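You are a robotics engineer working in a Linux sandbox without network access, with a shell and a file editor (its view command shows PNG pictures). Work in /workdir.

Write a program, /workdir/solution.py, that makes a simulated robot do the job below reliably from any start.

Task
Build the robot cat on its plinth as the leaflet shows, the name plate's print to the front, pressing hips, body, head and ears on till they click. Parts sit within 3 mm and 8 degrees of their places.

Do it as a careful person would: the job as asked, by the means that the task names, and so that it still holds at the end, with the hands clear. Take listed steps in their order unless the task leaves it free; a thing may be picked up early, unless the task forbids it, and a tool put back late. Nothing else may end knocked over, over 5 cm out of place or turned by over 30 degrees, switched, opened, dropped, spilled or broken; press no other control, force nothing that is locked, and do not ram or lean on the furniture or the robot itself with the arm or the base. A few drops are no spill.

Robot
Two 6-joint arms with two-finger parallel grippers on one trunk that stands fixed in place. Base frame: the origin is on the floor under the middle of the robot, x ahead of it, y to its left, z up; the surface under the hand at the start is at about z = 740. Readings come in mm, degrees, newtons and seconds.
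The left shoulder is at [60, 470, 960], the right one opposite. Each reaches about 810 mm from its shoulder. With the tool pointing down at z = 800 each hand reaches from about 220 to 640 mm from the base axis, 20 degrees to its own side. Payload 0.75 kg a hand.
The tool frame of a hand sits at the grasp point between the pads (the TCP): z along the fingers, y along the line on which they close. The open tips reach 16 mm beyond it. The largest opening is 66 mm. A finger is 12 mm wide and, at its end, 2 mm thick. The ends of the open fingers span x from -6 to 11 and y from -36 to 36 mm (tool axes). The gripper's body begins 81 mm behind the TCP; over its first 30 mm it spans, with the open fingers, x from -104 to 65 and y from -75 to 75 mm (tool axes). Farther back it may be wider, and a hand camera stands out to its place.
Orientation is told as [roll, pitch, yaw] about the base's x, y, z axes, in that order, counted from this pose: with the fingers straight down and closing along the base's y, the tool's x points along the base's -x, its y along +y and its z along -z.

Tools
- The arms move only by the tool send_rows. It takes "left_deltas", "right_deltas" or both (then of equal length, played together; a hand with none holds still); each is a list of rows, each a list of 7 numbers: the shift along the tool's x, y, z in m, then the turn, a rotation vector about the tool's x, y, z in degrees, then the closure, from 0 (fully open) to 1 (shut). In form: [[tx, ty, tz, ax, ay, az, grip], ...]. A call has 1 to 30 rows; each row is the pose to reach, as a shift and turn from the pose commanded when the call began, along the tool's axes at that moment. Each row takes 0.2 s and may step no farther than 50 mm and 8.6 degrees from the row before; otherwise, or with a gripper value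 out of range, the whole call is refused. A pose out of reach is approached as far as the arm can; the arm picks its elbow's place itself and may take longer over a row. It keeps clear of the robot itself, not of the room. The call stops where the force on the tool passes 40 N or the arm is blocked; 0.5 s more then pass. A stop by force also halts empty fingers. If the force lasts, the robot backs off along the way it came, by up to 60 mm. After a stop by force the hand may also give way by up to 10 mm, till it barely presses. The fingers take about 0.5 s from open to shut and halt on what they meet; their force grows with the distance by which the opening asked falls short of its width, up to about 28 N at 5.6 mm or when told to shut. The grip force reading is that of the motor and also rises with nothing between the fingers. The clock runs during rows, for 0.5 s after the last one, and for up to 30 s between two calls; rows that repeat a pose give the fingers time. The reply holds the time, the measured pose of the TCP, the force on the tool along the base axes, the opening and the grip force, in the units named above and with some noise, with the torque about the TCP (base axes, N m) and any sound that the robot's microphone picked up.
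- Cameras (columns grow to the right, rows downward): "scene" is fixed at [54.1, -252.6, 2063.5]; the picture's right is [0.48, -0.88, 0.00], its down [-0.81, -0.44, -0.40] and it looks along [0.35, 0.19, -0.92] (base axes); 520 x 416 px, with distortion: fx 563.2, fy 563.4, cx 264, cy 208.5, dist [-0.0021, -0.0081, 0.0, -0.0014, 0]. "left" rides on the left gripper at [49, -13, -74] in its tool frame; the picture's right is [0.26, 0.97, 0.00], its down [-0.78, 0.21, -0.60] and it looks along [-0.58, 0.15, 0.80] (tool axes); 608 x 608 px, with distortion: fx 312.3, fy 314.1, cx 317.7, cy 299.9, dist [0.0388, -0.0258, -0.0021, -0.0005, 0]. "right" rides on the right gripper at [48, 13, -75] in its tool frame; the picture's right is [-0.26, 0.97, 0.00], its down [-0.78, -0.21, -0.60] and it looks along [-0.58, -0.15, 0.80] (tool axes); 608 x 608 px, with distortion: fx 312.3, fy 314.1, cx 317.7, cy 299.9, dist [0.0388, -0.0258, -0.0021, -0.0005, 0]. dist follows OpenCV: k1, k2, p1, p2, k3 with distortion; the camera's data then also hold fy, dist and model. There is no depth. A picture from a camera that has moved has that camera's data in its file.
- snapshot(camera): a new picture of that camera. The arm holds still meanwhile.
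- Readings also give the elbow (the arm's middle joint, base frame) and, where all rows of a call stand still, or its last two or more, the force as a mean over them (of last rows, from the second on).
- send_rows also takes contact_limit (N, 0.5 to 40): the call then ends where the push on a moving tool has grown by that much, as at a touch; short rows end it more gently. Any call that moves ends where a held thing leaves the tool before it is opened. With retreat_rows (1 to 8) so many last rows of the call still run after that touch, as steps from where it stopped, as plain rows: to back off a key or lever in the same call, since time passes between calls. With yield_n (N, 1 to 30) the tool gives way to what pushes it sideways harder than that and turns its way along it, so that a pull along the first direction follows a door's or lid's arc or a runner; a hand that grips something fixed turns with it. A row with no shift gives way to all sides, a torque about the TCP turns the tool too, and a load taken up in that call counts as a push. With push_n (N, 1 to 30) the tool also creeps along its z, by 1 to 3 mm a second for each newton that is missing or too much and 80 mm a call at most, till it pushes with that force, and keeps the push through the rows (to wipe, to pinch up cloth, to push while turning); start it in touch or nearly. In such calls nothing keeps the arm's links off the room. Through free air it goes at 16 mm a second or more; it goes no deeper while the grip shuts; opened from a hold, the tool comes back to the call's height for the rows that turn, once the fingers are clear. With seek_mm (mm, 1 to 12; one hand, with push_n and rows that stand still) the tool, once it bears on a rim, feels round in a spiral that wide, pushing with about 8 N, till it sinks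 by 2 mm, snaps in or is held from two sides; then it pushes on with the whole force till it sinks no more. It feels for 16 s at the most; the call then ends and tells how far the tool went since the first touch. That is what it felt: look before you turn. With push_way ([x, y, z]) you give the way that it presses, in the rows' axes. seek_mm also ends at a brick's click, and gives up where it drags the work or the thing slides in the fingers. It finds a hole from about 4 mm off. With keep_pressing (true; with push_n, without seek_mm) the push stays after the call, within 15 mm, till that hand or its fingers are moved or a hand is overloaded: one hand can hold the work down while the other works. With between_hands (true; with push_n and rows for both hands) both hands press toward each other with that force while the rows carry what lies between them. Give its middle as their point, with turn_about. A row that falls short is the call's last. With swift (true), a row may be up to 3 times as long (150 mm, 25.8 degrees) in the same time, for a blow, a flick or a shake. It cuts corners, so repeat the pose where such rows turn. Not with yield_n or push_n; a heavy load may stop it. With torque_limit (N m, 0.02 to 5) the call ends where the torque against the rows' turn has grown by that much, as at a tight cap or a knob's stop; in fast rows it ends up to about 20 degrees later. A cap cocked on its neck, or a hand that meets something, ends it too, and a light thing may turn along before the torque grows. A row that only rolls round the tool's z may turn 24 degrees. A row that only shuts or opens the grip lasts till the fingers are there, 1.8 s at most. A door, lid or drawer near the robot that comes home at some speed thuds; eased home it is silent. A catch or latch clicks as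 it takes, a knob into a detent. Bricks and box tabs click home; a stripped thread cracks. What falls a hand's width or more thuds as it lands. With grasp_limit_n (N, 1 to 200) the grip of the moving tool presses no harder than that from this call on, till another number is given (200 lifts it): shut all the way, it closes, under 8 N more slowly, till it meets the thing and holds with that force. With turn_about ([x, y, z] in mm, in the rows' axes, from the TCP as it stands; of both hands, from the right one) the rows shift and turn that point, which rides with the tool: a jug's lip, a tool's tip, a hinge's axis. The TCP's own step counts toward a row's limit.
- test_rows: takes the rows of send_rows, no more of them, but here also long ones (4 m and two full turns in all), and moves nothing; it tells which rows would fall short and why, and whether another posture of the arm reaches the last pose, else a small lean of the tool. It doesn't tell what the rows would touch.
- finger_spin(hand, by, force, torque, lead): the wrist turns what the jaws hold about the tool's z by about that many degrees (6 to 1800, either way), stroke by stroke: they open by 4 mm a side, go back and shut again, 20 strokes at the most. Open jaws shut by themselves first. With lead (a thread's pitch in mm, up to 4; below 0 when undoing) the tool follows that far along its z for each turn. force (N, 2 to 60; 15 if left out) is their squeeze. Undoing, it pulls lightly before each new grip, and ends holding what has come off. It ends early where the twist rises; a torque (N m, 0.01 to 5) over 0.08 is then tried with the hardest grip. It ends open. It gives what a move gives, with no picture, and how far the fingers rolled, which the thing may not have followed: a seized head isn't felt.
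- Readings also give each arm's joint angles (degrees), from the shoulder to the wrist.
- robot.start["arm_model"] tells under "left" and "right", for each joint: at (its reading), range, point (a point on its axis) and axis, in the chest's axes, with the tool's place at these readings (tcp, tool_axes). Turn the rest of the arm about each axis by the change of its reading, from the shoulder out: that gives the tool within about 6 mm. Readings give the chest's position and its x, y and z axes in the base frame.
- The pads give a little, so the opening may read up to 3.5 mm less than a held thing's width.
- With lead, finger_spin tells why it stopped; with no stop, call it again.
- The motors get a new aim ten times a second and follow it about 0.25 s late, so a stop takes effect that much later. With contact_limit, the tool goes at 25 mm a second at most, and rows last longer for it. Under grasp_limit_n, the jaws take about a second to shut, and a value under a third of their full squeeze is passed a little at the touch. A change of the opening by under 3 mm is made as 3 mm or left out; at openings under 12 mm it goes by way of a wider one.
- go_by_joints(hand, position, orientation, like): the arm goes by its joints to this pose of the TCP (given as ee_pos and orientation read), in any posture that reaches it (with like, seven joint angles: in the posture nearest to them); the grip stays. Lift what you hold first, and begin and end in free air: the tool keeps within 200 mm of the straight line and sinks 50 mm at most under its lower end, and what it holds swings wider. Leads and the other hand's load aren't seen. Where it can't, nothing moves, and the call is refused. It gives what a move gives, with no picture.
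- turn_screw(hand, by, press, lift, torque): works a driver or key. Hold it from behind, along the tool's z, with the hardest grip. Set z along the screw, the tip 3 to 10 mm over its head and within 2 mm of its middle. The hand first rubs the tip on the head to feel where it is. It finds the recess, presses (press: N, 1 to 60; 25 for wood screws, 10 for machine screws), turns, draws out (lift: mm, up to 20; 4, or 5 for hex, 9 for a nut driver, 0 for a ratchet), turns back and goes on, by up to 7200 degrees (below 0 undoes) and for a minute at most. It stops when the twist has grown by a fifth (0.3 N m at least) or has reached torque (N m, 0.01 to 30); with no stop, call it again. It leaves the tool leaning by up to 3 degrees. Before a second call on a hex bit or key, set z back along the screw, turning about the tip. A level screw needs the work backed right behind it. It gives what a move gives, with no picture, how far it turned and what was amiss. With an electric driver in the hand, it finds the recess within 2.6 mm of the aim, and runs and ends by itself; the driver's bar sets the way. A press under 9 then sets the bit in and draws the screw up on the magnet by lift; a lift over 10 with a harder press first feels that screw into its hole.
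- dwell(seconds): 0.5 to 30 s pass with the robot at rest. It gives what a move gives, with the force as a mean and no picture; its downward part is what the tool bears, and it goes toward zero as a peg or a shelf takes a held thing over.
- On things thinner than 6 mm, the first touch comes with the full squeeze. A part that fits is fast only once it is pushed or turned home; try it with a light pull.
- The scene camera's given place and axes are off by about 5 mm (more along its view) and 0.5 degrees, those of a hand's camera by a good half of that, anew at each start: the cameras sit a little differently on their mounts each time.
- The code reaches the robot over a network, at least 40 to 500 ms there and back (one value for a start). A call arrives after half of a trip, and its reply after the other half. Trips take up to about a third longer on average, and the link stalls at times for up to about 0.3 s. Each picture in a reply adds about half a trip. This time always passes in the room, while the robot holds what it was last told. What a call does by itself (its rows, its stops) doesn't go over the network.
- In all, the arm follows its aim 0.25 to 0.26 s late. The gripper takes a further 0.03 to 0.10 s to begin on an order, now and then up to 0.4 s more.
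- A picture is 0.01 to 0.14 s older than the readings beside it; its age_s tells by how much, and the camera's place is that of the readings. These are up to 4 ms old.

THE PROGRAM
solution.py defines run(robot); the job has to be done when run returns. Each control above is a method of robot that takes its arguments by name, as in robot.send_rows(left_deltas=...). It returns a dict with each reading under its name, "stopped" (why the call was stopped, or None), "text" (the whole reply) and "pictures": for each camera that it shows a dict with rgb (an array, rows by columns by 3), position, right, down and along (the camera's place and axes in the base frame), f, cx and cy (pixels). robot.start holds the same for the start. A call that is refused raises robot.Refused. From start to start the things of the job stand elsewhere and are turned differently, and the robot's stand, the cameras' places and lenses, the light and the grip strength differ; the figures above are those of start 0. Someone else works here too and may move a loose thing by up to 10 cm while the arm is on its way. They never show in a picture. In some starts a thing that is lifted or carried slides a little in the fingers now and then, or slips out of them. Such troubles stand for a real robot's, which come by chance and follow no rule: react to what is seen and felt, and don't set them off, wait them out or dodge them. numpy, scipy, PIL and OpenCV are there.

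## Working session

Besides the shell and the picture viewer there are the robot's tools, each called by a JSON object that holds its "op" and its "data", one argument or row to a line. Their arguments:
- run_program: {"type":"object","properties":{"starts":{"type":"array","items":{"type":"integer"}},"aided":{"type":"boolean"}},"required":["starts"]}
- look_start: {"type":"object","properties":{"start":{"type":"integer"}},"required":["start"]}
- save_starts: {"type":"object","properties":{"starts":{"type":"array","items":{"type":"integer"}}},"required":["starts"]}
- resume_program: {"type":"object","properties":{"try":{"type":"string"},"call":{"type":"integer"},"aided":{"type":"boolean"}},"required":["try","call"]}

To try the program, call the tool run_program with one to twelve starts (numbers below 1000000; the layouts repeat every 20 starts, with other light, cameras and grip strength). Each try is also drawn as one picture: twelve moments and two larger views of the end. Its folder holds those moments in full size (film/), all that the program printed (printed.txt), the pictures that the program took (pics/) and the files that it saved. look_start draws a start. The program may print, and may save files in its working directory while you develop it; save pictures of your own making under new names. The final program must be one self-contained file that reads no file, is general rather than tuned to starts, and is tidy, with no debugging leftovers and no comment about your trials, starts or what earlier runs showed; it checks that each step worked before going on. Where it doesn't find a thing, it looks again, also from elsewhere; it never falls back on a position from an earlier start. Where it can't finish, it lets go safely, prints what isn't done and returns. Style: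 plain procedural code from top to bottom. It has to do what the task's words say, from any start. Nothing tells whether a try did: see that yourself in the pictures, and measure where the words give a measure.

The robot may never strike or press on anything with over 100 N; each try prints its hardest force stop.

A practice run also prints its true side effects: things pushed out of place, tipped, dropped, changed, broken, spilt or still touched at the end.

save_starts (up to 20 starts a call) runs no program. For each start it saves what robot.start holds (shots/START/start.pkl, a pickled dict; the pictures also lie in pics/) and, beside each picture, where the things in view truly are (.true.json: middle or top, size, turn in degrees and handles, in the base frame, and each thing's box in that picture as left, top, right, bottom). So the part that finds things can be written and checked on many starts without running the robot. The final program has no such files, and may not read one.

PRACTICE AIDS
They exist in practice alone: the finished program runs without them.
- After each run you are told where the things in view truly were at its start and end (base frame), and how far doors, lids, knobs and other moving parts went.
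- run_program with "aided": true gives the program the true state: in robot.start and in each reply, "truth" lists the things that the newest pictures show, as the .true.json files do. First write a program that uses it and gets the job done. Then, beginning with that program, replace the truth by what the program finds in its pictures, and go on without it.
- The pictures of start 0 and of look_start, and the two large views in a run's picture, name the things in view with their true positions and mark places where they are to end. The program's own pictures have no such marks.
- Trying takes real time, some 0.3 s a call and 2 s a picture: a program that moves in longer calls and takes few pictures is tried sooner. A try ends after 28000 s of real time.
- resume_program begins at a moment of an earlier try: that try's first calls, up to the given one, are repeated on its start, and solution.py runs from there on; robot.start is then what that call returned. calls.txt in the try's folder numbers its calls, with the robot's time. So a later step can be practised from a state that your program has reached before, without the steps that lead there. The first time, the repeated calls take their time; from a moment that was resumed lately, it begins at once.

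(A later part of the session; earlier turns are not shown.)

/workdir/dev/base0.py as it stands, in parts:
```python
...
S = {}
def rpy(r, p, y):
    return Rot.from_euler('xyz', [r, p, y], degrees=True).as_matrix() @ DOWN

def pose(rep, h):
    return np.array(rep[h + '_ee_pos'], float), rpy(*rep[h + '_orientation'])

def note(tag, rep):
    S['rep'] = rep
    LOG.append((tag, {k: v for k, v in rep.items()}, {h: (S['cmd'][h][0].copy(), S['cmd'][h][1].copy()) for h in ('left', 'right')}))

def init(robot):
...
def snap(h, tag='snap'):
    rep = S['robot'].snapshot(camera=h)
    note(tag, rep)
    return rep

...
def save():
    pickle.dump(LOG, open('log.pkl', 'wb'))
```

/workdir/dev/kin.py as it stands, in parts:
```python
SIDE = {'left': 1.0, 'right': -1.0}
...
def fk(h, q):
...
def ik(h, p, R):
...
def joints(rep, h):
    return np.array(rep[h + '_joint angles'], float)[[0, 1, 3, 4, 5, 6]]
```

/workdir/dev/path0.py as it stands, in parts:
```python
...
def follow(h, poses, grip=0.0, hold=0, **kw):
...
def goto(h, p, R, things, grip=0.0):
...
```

View /workdir/view/a.png

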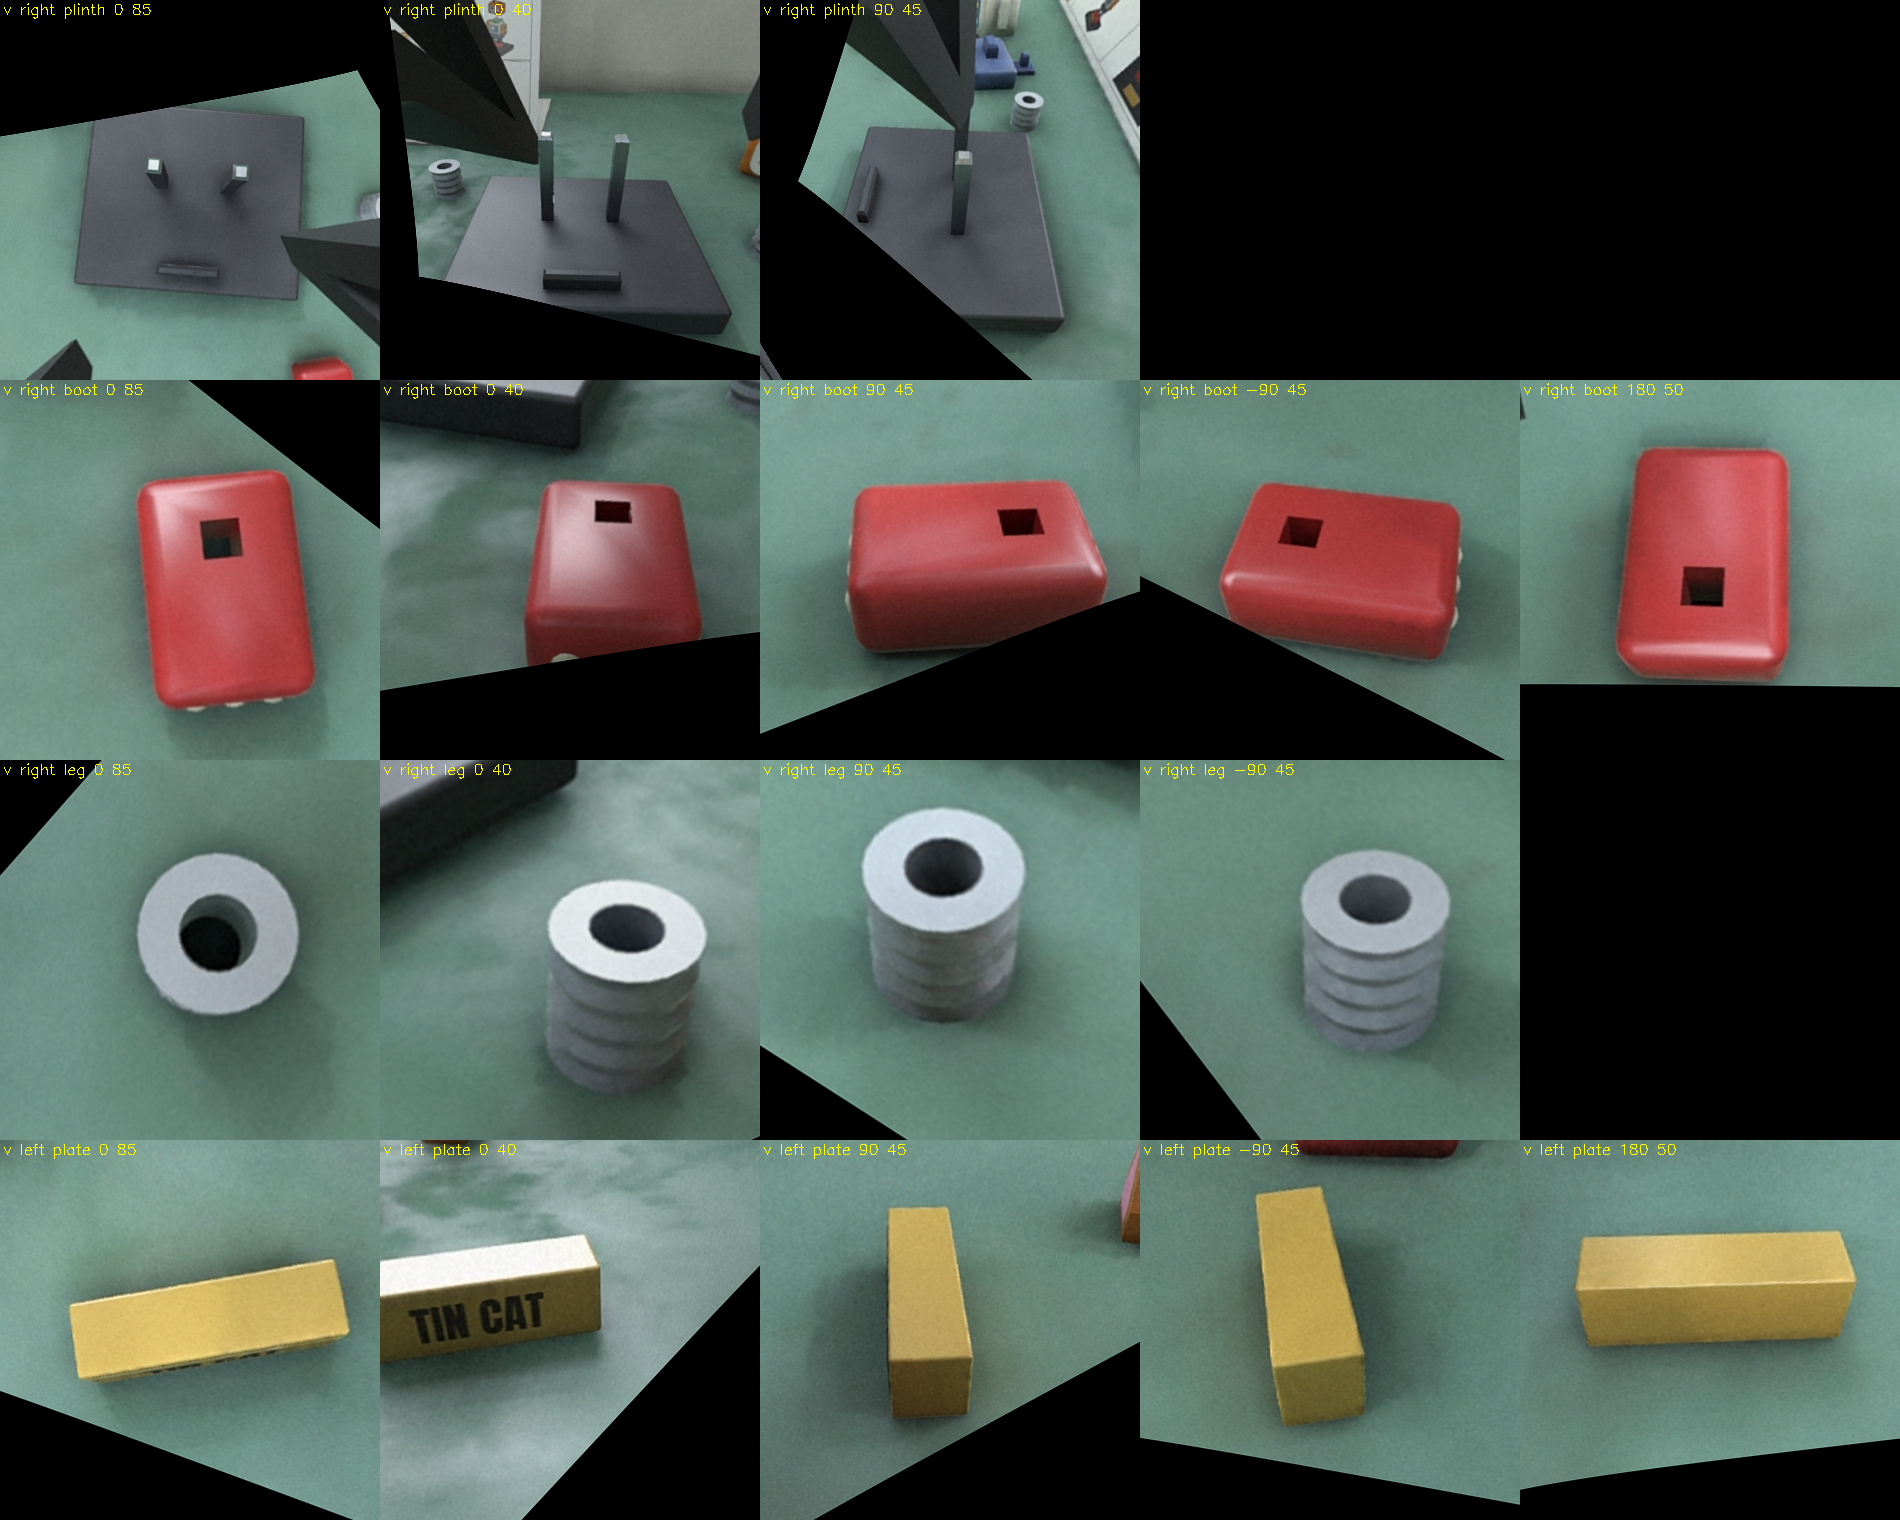

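View /workdir/view/b.png

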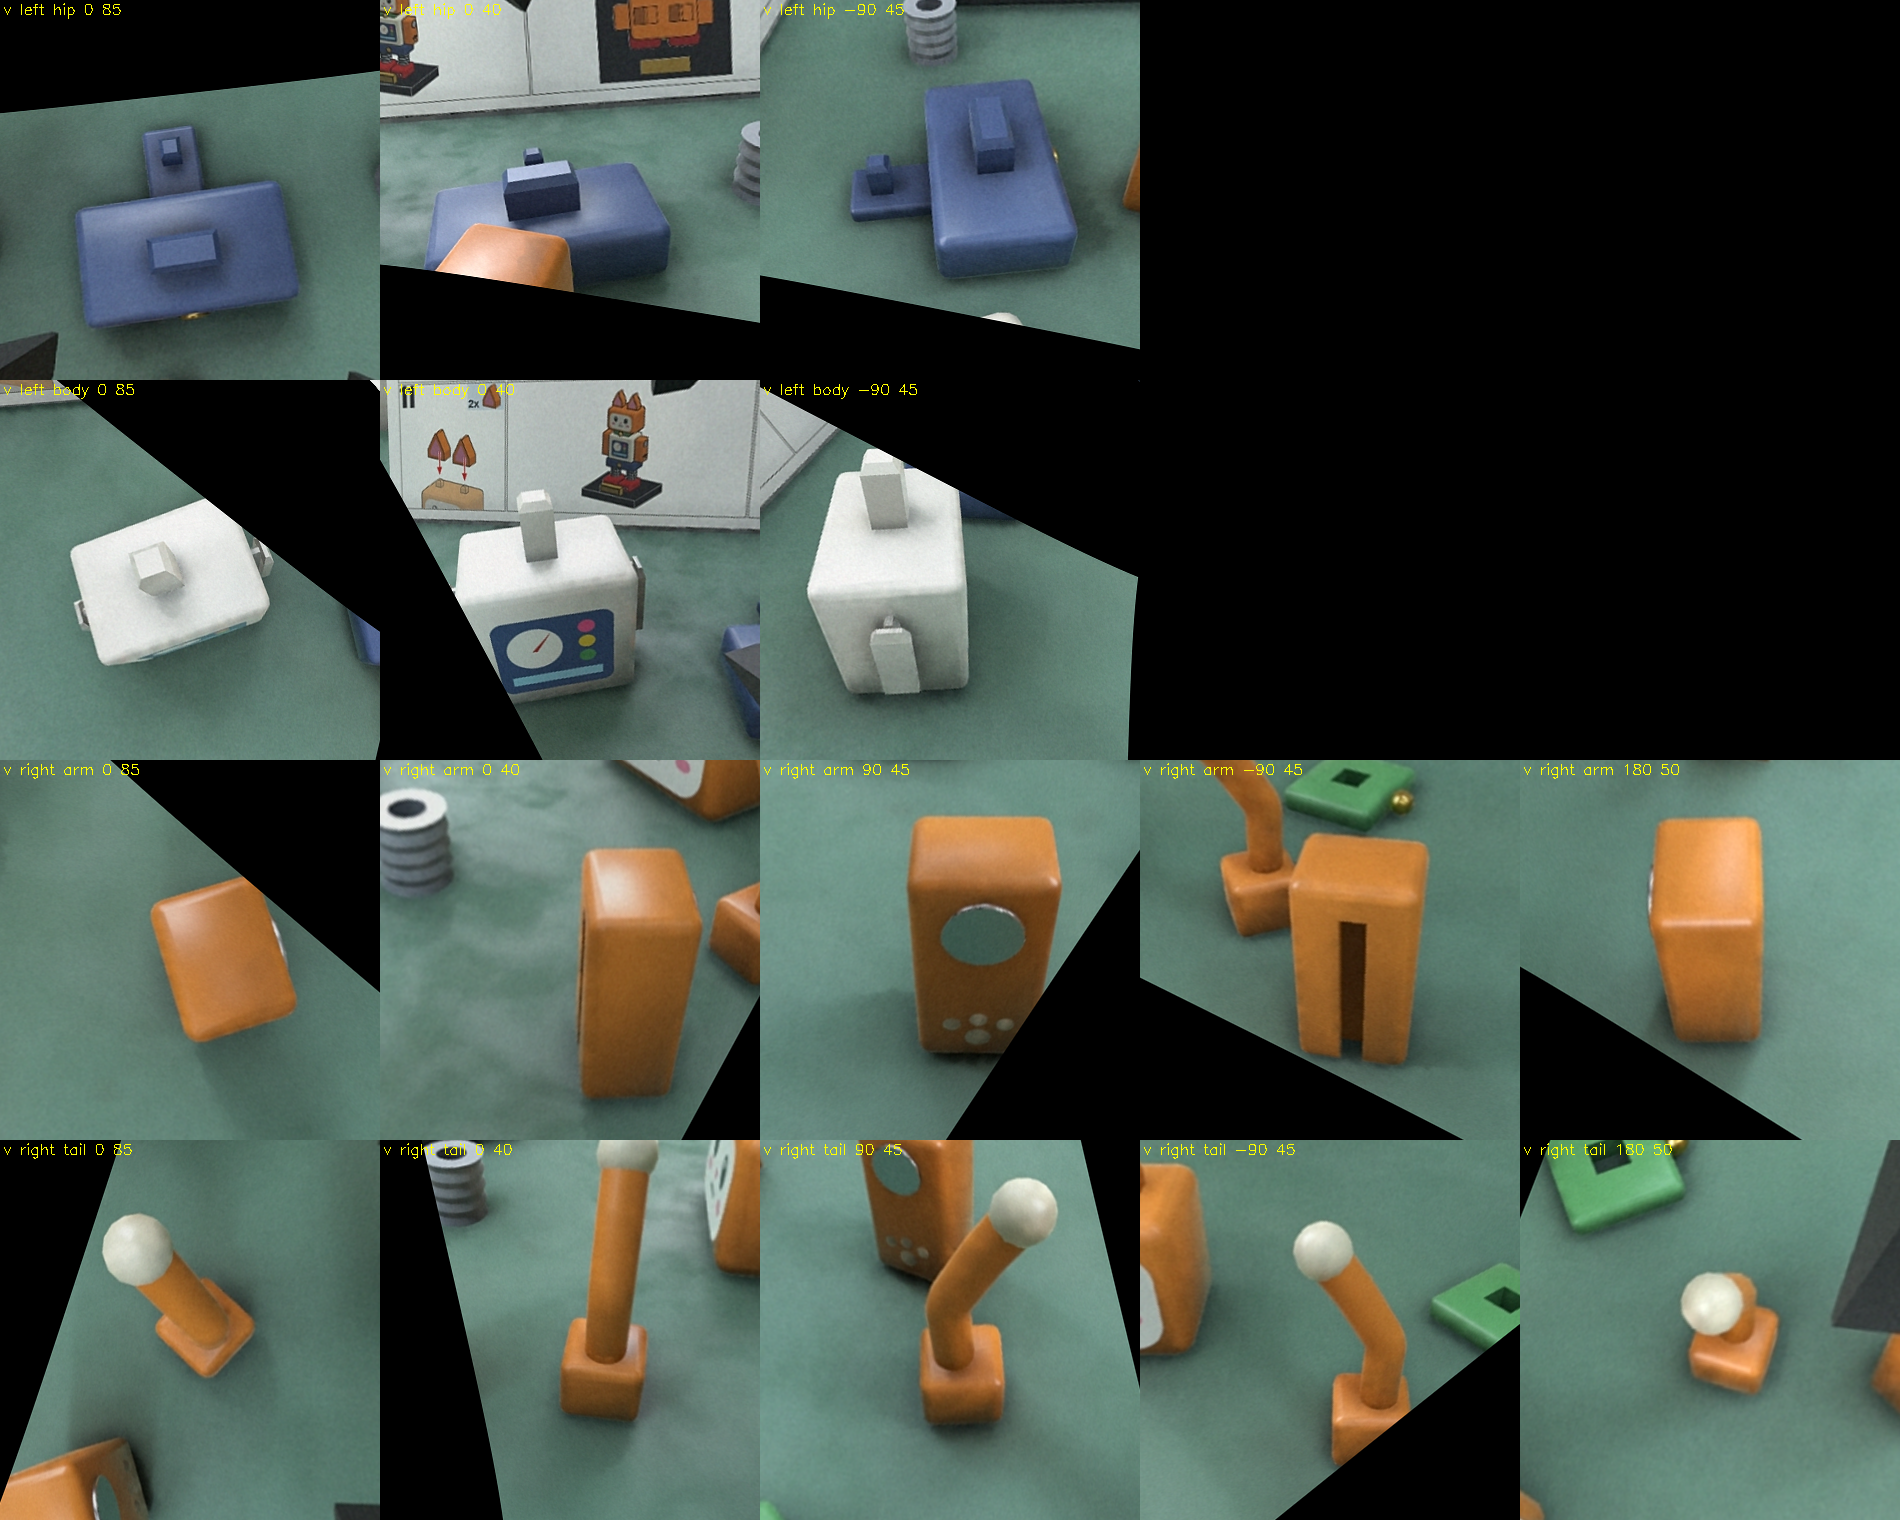

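View /workdir/view/c.png

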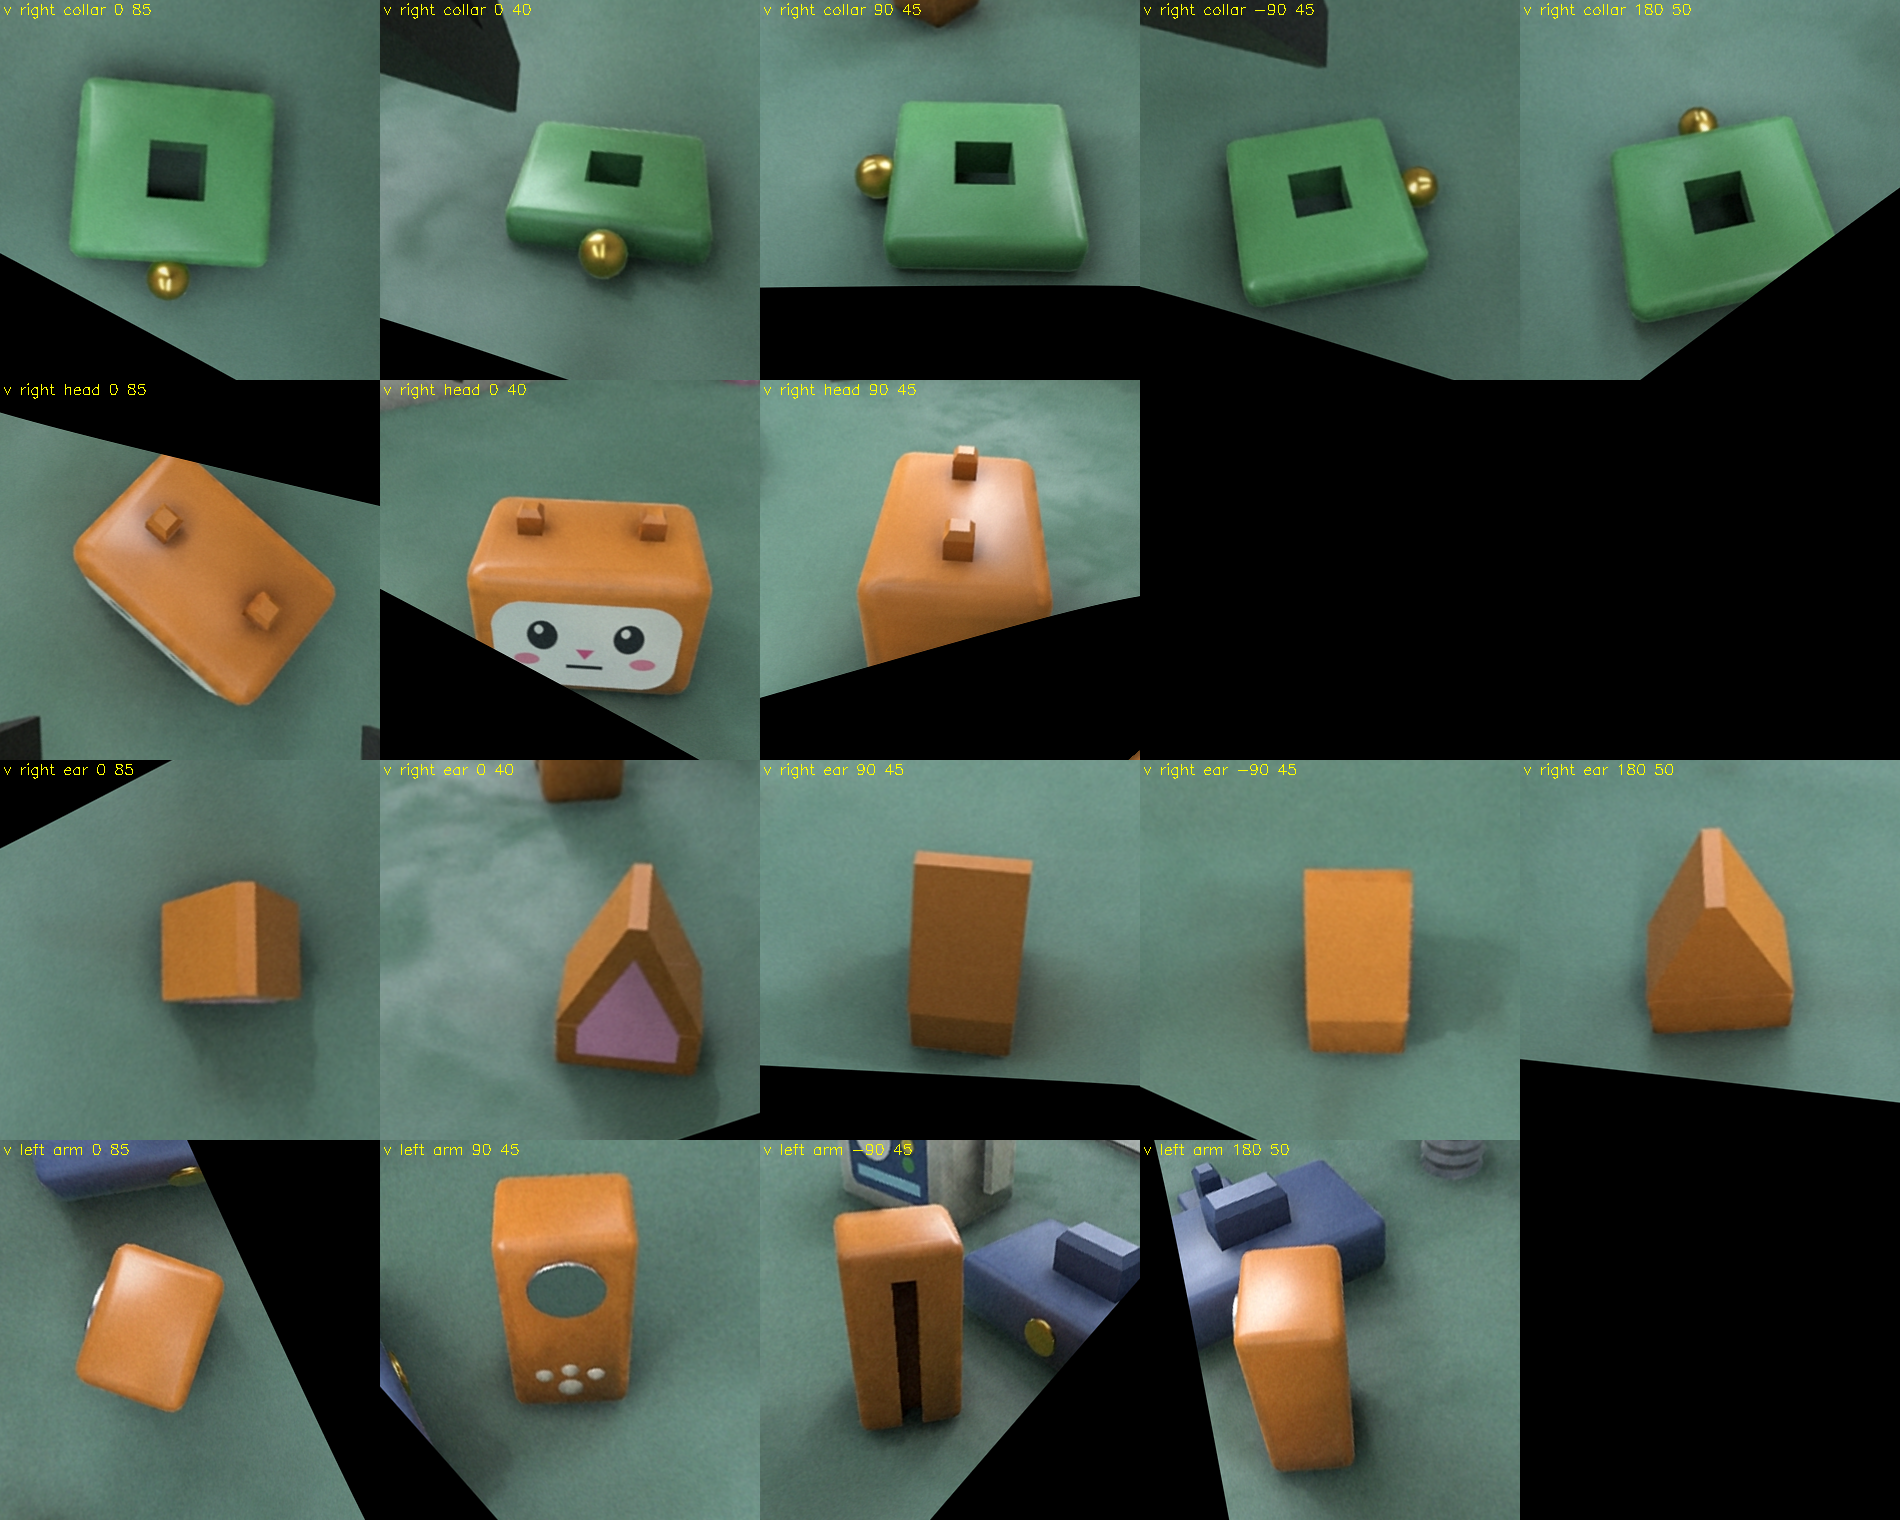

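View /workdir/view/d.png

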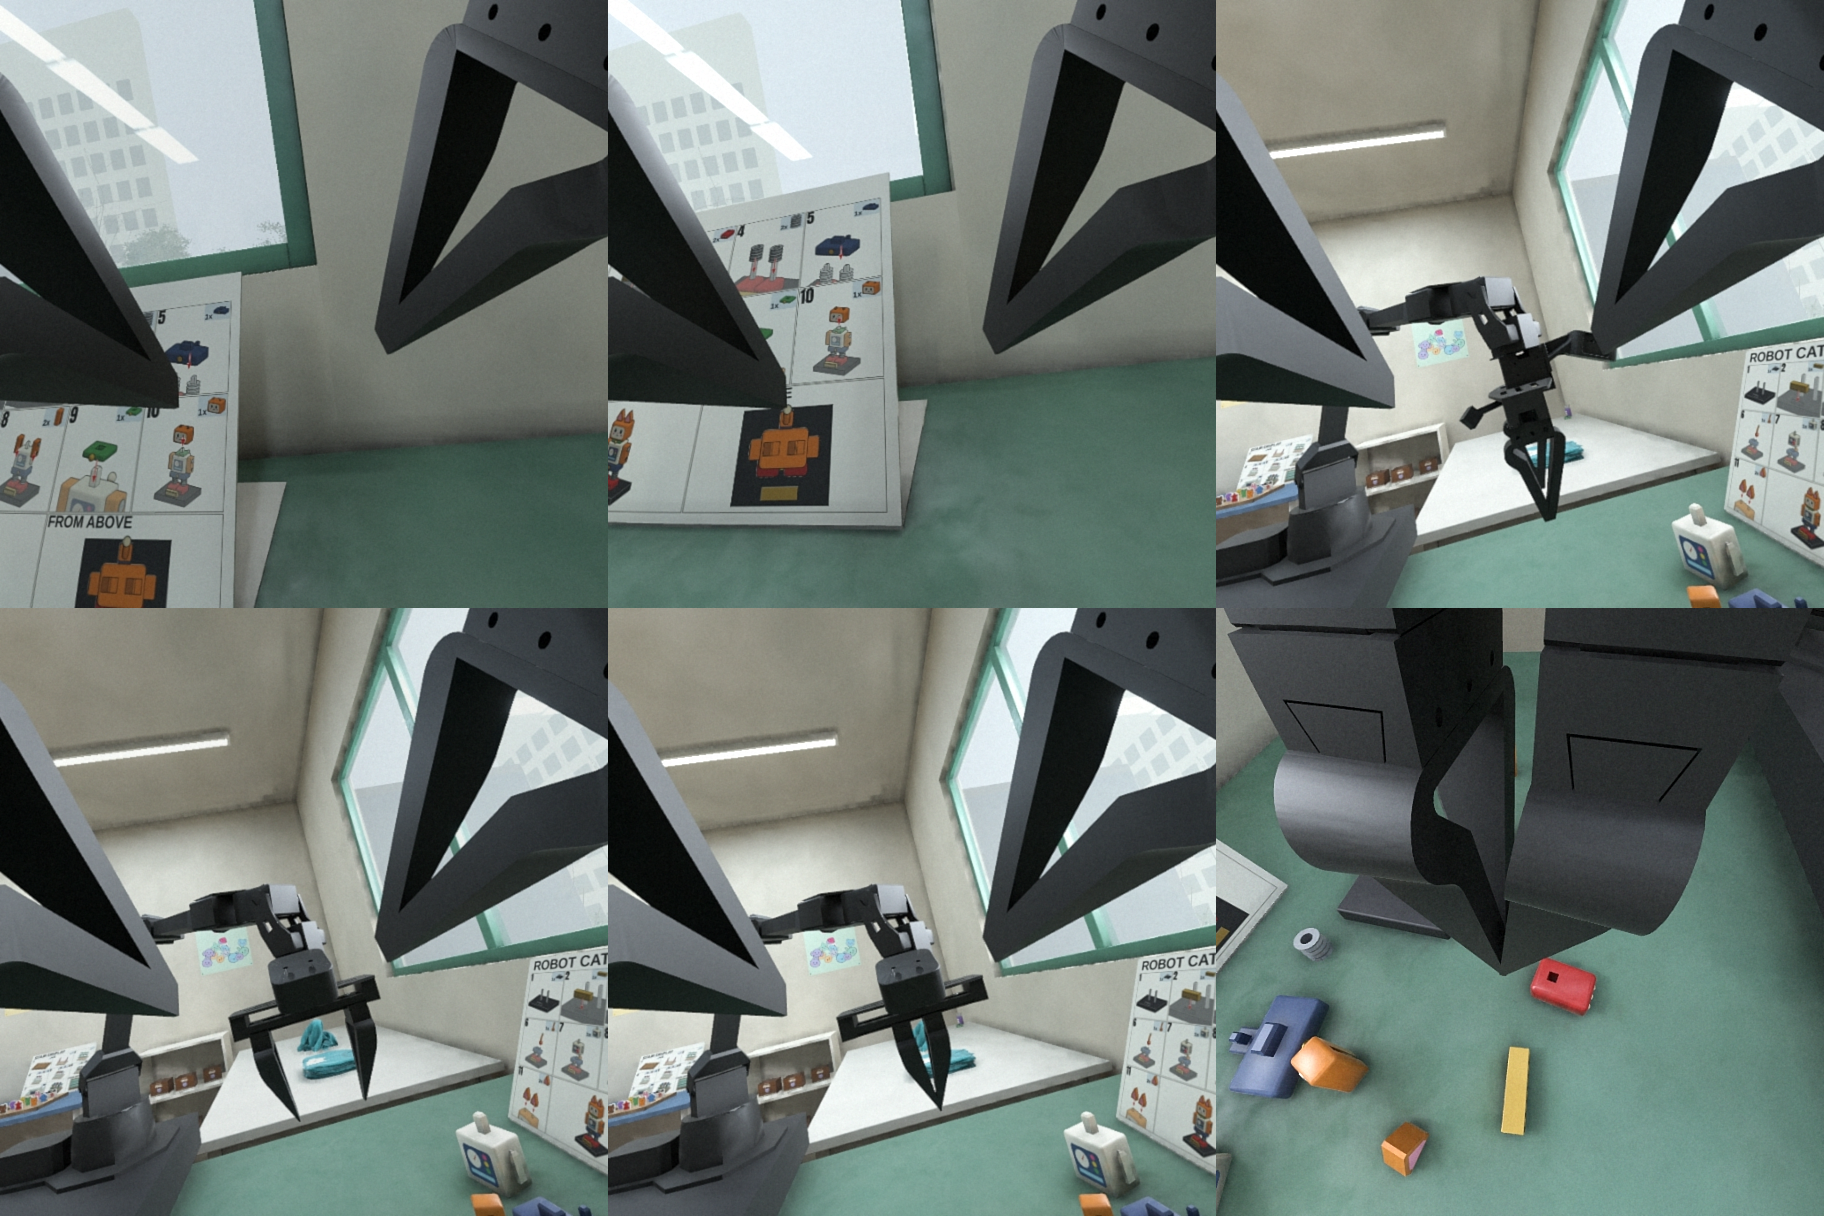

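```bash
cd /workdir; ls -la --time-style=full-iso runs/004_start2 solution.py | head -12
cat > dev/t.py <<'E'
exec(open('dev/base0.py').read()); exec(open('dev/kin.py').read())
np.set_printoptions(precision=2,suppress=True,linewidth=200)
L=pickle.load(open('runs/004_start2/log.pkl','rb'))
prev=L[0][2];n=0
for t,r,c in L:
    if t=='move':
        for h in ('right',):
            if np.allclose(c[h][0],prev[h][0]): continue
            p,R=pose(r,h); q=ik(h,p,R); qc=ik(h,*c[h])
            n+=1
            if n%2: print(q.round(0),q-qc,p-c[h][0],r[h+'_contact_force'])
        prev=c
from scipy.optimize import least_squares
D=[(h,joints(r,h),pose(r,h)) for t,r,c in L if t=='move' for h in('left','right')]
def res(x):
    global UPPER,CRANK,FORE,HAND
    UPPER,CRANK,FORE,HAND=x[:4]
    return np.concatenate([fk(h,q)[0]+P[1]@[x[4],x[5],0]+[0,0,x[6]]-P[0] for h,q,P in D])
s=least_squares(res,[300,60,300,199.7,0,0,0]);print(s.x,s.fun.std())
E
python3 dev/t.py
```

```text
-rw-r--r-- 1 agent agent 9711 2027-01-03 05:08:41.170068388 +0000 solution.py

runs/004_start2:
total 65196
drwxr-xr-x 4 agent agent     4096 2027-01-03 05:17:38.238184568 +0000 .
drwxr-xr-x 5 agent agent     4096 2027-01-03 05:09:01.314165675 +0000 ..
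-rw-r--r-- 1 agent agent     2994 1970-01-01 00:00:00.000000000 +0000 calls.txt
drwxr-xr-x 2 agent agent     4096 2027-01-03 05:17:38.214184567 +0000 film
-rw-r--r-- 1 agent agent  1167968 1970-01-01 00:00:00.000000000 +0000 film.png
-rw-r--r-- 1 agent agent 65552097 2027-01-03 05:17:21.910183971 +0000 log.pkl
drwxr-xr-x 2 agent agent     4096 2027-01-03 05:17:21.849712133 +0000 pics
-rw-r--r-- 1 agent agent      136 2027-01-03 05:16:22.686181806 +0000 printed.txt
[  43.   55.   33.   -2.   78. -162.] [-0.19 -0.5   0.58  0.07  0.01  0.49] [ 0.3  -2.35  1.97] [-20.8, -20.4, -3.3]
[ 54.  51.  55. -40.  67.  73.] [-0.2   2.22 -0.23  0.17 -0.05 -0.25] [ -0.3   -3.2  -22.07] [5.9, 6.0, -5.9]
[ 52.  40.  81. -14.  62. -97.] [-0.02 -0.6   0.4  -0.05  0.36 -0.08] [-0.85 -1.9   3.48] [-10.1, -11.9, 2.7]
[  27.   35.  100.   55.   54. -141.] [-0.07 -0.72  0.54 -0.04  0.51  0.01] [-2.67 -1.09  4.04] [-9.9, -5.5, 5.1]
[ 54.  49.  67. -30.  84. 146.] [-0.19 -0.54  0.28  0.22  0.25 -0.24] [ 0.02 -1.7   3.48] [-10.9, -14.9, 3.3]
[  39.   49.   61.   11.   86. -167.] [ 0.08 -0.75  0.79 -0.14  0.01  0.23] [-1.87 -1.26  3.3 ] [-16.0, -12.3, 2.9]
[ 31.  41.  77. -11.  50. 155.] [ 0.18 -0.44  0.13  0.38  0.72 -0.09] [-2.99  1.04  2.86] [-14.3, -8.5, 3.6]
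[ 33.  33. 100. -34.   8.  -6.] [ 0.03 -0.63  0.37  2.36  0.25 -2.25] [-1.95 -0.31  2.98] [-8.7, -7.2, 6.8]
[ 41.  38.  74. -36.  70. 108.] [-0.23  1.99 -0.53  0.55  0.22 -0.47] [ -0.62  -1.59 -16.25] [16.4, 14.5, -3.0]
[ 36.  33.  86. -18.  65. -62.] [ 0.26  1.89 -0.55 -0.24 -0.18  0.52] [ -0.52   1.42 -12.74] [13.5, 9.5, -5.2]
[ 39.  22. 119. -74.  21.  20.] [-0.14 -0.82  0.23  1.45  0.14 -1.73] [-0.38 -1.72  4.32] [-8.7, -6.9, 5.7]
[  5.  36.  93.  46.  67. 163.] [-0.07 -0.56  0.56  0.41  0.41 -0.24] [-2.58  0.52  3.46] [-13.5, -0.6, 4.4]
[ 31.  47.  55.  -8.  96. -49.] [ 0.17 -0.36  0.1   0.08 -0.09  0.33] [-0.46  1.69  2.58] [-20.9, -12.1, -0.4]
[15. 38. 76. 14. 65. 22.] [ 0.25  2.07 -0.39  0.32  0.34 -0.34] [ -3.69   2.47 -16.51] [20.2, 4.2, -2.9]
[ -3.  41.  98.  88.  56. -63.] [-0.   -0.32  0.3   0.08  0.52  0.49] [-1.71  1.1   2.7 ] [-12.9, -0.4, 7.1]
[ 39.  44.  74. -50.  67.  52.] [ 0.28 -0.31  0.01  0.56  0.52 -0.36] [-2.85  1.82  2.01] [-14.0, -9.9, 4.0]
[ 8. 48. 64.  5. 65. 20.] [ 0.17 -0.49  0.64  0.51  0.28 -0.24] [-3.5   2.83  1.62] [-19.0, -1.7, 3.1]
[  -3.   41.   78.   37.   73. -117.] [ 0.29 -0.45  0.62  0.14 -0.29 -0.02] [-1.72  2.74  1.18] [-17.5, 2.0, 2.4]
[12. 44. 60.  2. 97. 59.] [-0.29 -0.48  0.51  0.82 -0.45 -0.57] [-0.16  0.38  1.52] [-22.5, -4.9, -1.6]
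[  5.  59.  49.   9.  95. 148.] [ 0.16  1.69 -0.66  0.57  0.23 -0.36] [ -2.63   3.16 -11.64] [21.7, 1.4, -2.2]
[  27.   56.   43.  -17.   76. -150.] [-0.03 -0.02 -0.62  0.66  0.98 -0.48] [-1.52  0.92  2.72] [-23.3, -11.6, 1.2]
[ 34.  48.  65. -50.  57. 108.] [ 0.06 -0.38  0.18  0.66  0.43 -0.41] [-2.25 -0.1   1.53] [-16.2, -9.6, 3.5]
[  33.   15.  126.  -28.   33. -164.] [ 0.14 -0.71 -0.08 -0.03  0.15  0.16] [1.47 1.73 4.67] [-2.0, 0.0, 5.2]
[ 43.  13. 137. -95.  27.  93.] [ 0.33 -0.69  0.45 -0.42  0.39  0.63] [-1.21  0.21  3.47] [-6.9, -5.1, 5.5]
[ 34.  25. 104. -11.  71.  83.] [-0.28 -0.69  0.38  0.65 -0.41 -0.67] [-0.31  0.39  2.27] [-11.3, -7.9, 1.5]
[ 30.  34.  86.  -5.  90. -43.] [ 0.   -0.61  0.28  0.28 -0.28  0.18] [-0.17  1.03  2.66] [-13.5, -6.5, 2.0]
[ 36.  52.  26. -16.  63.  17.] [-0.2   0.24 -0.76  0.44  1.02 -0.65] [-0.27 -2.17  0.13] [-9.8, -7.5, -0.2]
[ 41.  63.  30. -25.  48.  37.] [-0.11  0.09 -1.63  0.51  1.33 -0.43] [ 1.6 -0.7  7.9] [4.9, 3.5, 6.0]
[  24.    6.  106.   78.   61. -104.] [ 0.09 -0.73  0.57 -0.4   0.3   0.47] [-4.8 -1.1  1.3] [-11.7, -6.7, -1.2]
[299.95  59.64 299.88 199.82   0.03   0.1    0.02] 0.24874515990710488
```

```bash
cd /workdir; sed -i 's/UPPER, CRANK, FORE, HAND = .*/UPPER, CRANK, FORE, HAND = 300.0, 59.55, 300.0, 199.75/' dev/kin.py; cat > dev/ex3.py <<'E'
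def run(robot):
    init(robot)
    t0=time.time()
    things = robot.start['truth']
    pl=[t for t in things if 'plinth' in t['name']][0]
    try:
        for h in ('left','right'):
            goto(h, np.array([400, 250 * SIDE[h], 950.]), rpy(0, 20, -50*SIDE[h]), things)
            for g in (0,0.25,0.5,0.75,1.0):
                r=follow(h,[S['cmd'][h]],g,hold=2); print(h,g,r[h+'_finger_gap'],r[h+'_grasp_force'])
                snap(h,'finger %s %g'%(h,r[h+'_finger_gap']))
            goto(h, np.array([330, 330 * SIDE[h], 950.]), rpy(0, 0, 0), things)
        snap('scene','scene')
        h='right'
        R=rpy(0,-20,35); p=np.array(pl['centre'])+[-45,-32,95]
        goto(h,p,R,things)
        q0=ik(h,p,R)
        amp=np.array([1,3,2,1.5,1.5,1.5])
        for k,a in enumerate(list(np.arange(0.125,1.01,0.125))+list(np.arange(0.875,-1.01,-0.125))+list(np.arange(-0.875,0.6,0.125))):
            follow(h,[fk(h,q0+amp*a)])
            if k%2: snap(h,'fric')
        for k in range(3):
            note('dwell',robot.dwell(seconds=1.0))
        print('real',time.time()-t0)
    finally:
        save()
E
cat dev/base0.py dev/kin.py dev/path0.py dev/ex3.py > solution.py
```

```text
(no output)
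```

{"op": "run_program", "data": {
  "starts": [0,6,13],
  "aided": true
}}

```text
start 0: the program ran to its end; ended at 63 s after 83 calls; force stops 0; side effects: none; picture: runs/005_start0/film.png
truly, at the start (base frame, mm): weighted plinth middle [554.0, -67.0, 781.0], turned -77.0 degrees; robot boot middle [406.0, 36.0, 751.0], turned -63.0 degrees; ribbed leg middle [438.0, -41.0, 753.0], turned -96.0 degrees; robot arm middle [577.0, 193.0, 768.0], turned 76.0 degrees; robot boot middle [401.0, -186.0, 751.0], turned -61.0 degrees; ribbed leg middle [573.0, -239.0, 753.0], turned -86.0 degrees; robot arm middle [515.0, -211.0, 768.0], turned -110.0 degrees; cat tail middle [359.0, -304.0, 774.0], turned -50.0 degrees; bell collar middle [600.0, -382.0, 745.0], turned -109.0 degrees; name plate middle [419.0, 197.0, 749.0], turned -83.0 degrees; hip block middle [645.0, 86.0, 758.0], turned -96.0 degrees; robot body middle [652.0, 222.0, 783.0], turned -91.0 degrees; cat head middle [688.0, -319.0, 771.0], turned -125.0 degrees; cat ear middle [365.0, 99.0, 757.0], turned -69.0 degrees; cat ear middle [534.0, -298.0, 757.0], turned -67.0 degrees
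truly, at the end (base frame, mm): weighted plinth middle [554.0, -67.0, 781.0], turned -77.0 degrees; robot boot middle [406.0, 36.0, 751.0], turned -63.0 degrees; ribbed leg middle [438.0, -41.0, 753.0], turned -96.0 degrees; robot arm middle [577.0, 193.0, 768.0], turned 76.0 degrees; robot boot middle [401.0, -186.0, 751.0], turned -61.0 degrees; ribbed leg middle [573.0, -239.0, 753.0], turned -86.0 degrees; robot arm middle [515.0, -211.0, 768.0], turned -110.0 degrees; bell collar middle [600.0, -382.0, 745.0], turned -109.0 degrees; name plate middle [419.0, 197.0, 749.0], turned -83.0 degrees; hip block middle [645.0, 86.0, 758.0], turned -96.0 degrees; robot body middle [652.0, 222.0, 783.0], turned -91.0 degrees; cat head middle [688.0, -319.0, 771.0], turned -125.0 degrees; cat ear middle [365.0, 99.0, 757.0], turned -69.0 degrees; cat ear middle [534.0, -298.0, 757.0], turned -67.0 degrees; leaflet middle [824.0, 59.0, 873.0], turned -90.0 degrees
left 0 66.0 0.0
left 0.25 49.9 0.1
left 0.5 32.9 0.1
left 0.75 17.1 0.0
left 1.0 0.0 21.9
right 0 66.0 0.0
right 0.25 49.9 0.2
right 0.5 32.9 0.1
right 0.75 17.1 0.1
right 1.0 0.0 22.7
real 88.53699159622192

start 6: the program ran to its end; ended at 73 s after 83 calls; force stops 0; side effects: none; picture: runs/005_start6/film.png
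truly, at the start (base frame, mm): weighted plinth middle [575.0, -65.0, 781.0], turned -80.0 degrees; robot boot middle [472.0, 83.0, 751.0], turned -71.0 degrees; ribbed leg middle [561.0, 55.0, 753.0], turned -127.0 degrees; robot arm middle [564.0, 168.0, 768.0], turned 107.0 degrees; robot boot middle [475.0, -257.0, 751.0], turned -85.0 degrees; ribbed leg middle [558.0, -244.0, 753.0], turned -112.0 degrees; robot arm middle [546.0, -302.0, 768.0], turned -84.0 degrees; cat tail middle [402.0, -284.0, 774.0], turned -47.0 degrees; bell collar middle [548.0, -423.0, 745.0], turned -99.0 degrees; name plate middle [392.0, 135.0, 749.0], turned -83.0 degrees; hip block middle [646.0, 105.0, 758.0], turned -71.0 degrees; robot body middle [639.0, 255.0, 783.0], turned -89.0 degrees; cat head middle [693.0, -308.0, 771.0], turned -64.0 degrees; cat ear middle [357.0, 37.0, 757.0], turned -116.0 degrees; cat ear middle [344.0, -210.0, 757.0], turned -127.0 degrees
truly, at the end (base frame, mm): weighted plinth middle [575.0, -65.0, 781.0], turned -80.0 degrees; robot boot middle [472.0, 83.0, 751.0], turned -71.0 degrees; ribbed leg middle [561.0, 55.0, 753.0], turned -127.0 degrees; robot arm middle [564.0, 168.0, 768.0], turned 107.0 degrees; robot boot middle [475.0, -257.0, 751.0], turned -85.0 degrees; ribbed leg middle [558.0, -244.0, 753.0], turned -112.0 degrees; robot arm middle [546.0, -302.0, 768.0], turned -84.0 degrees; cat tail middle [402.0, -284.0, 774.0], turned -47.0 degrees; bell collar middle [548.0, -423.0, 745.0], turned -99.0 degrees; name plate middle [392.0, 135.0, 749.0], turned -83.0 degrees; hip block middle [646.0, 105.0, 758.0], turned -71.0 degrees; robot body middle [639.0, 255.0, 783.0], turned -89.0 degrees; cat head middle [693.0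, -308.0, 771.0], turned -64.0 degrees; cat ear middle [357.0, 37.0, 757.0], turned -116.0 degrees; cat ear middle [344.0, -210.0, 757.0], turned -127.0 degrees; leaflet middle [840.0, 109.0, 873.0], turned -85.0 degrees
left 0 65.9 0.0
left 0.25 49.9 0.1
left 0.5 33.1 0.0
left 0.75 17.2 0.1
left 1.0 0.0 25.2
right 0 65.9 0.0
right 0.25 49.9 0.0
right 0.5 33.1 0.0
right 0.75 17.2 0.0
right 1.0 0.0 25.5
real 98.85099172592163

start 13: the program ran to its end; ended at 76 s after 83 calls; force stops 0; side effects: none; picture: runs/005_start13/film.png
truly, at the start (base frame, mm): weighted plinth middle [536.0, -87.0, 781.0], turned -86.0 degrees; robot boot middle [370.0, -64.0, 751.0], turned -88.0 degrees; ribbed leg middle [444.0, 24.0, 753.0], turned -83.0 degrees; robot arm middle [513.0, 94.0, 768.0], turned 74.0 degrees; robot boot middle [494.0, -227.0, 751.0], turned -116.0 degrees; ribbed leg middle [575.0, -221.0, 753.0], turned -66.0 degrees; robot arm middle [565.0, -271.0, 768.0], turned -83.0 degrees; cat tail middle [404.0, -333.0, 774.0], turned -57.0 degrees; bell collar middle [573.0, -403.0, 745.0], turned -49.0 degrees; name plate middle [391.0, 166.0, 749.0], turned -87.0 degrees; hip block middle [636.0, 160.0, 758.0], turned -86.0 degrees; robot body middle [557.0, 214.0, 783.0], turned -90.0 degrees; cat head middle [678.0, -276.0, 771.0], turned -118.0 degrees; cat ear middle [488.0, 30.0, 757.0], turned -93.0 degrees; cat ear middle [426.0, -225.0, 757.0], turned -114.0 degrees
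truly, at the end (base frame, mm): weighted plinth middle [536.0, -87.0, 781.0], turned -86.0 degrees; robot boot middle [370.0, -64.0, 751.0], turned -88.0 degrees; ribbed leg middle [444.0, 24.0, 753.0], turned -83.0 degrees; robot arm middle [513.0, 94.0, 768.0], turned 74.0 degrees; robot boot middle [494.0, -227.0, 751.0], turned -116.0 degrees; ribbed leg middle [575.0, -221.0, 753.0], turned -66.0 degrees; robot arm middle [565.0, -271.0, 768.0], turned -83.0 degrees; cat tail middle [404.0, -333.0, 774.0], turned -57.0 degrees; name plate middle [391.0, 166.0, 749.0], turned -87.0 degrees; hip block middle [636.0, 160.0, 758.0], turned -86.0 degrees; robot body middle [557.0, 214.0, 783.0], turned -90.0 degrees; cat head middle [678.0, -276.0, 771.0], turned -118.0 degrees; cat ear middle [488.0, 30.0, 757.0], turned -93.0 degrees; cat ear middle [426.0, -225.0, 757.0], turned -114.0 degrees; leaflet middle [835.0, 154.0, 873.0], turned -89.0 degrees
left 0 66.0 0.0
left 0.25 50.0 0.0
left 0.5 33.0 0.0
left 0.75 17.0 0.1
left 1.0 0.0 26.0
right 0 66.0 0.0
right 0.25 50.0 0.2
right 0.5 33.0 0.0
right 0.75 17.0 0.0
right 1.0 0.0 26.1
real 99.4921383857727
```

```bash
cd /workdir; ls -d --full-time runs/*; df -h . | tail -1
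```

```text
drwxr-xr-x 3 agent agent 4096 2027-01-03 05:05:56.838158932 +0000 runs/002_start2
drwxr-xr-x 4 agent agent 4096 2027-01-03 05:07:42.506162794 +0000 runs/003_start2
drwxr-xr-x 4 agent agent 4096 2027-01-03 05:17:38.238184568 +0000 runs/004_start2
drwxr-xr-x 4 agent agent 4096 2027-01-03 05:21:23.978192818 +0000 runs/005_start0
drwxr-xr-x 4 agent agent 4096 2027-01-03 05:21:35.282193231 +0000 runs/005_start13
drwxr-xr-x 4 agent agent 4096 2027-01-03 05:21:34.522193204 +0000 runs/005_start6
/dev/vda        252G  1.7G   80G   3% /
```

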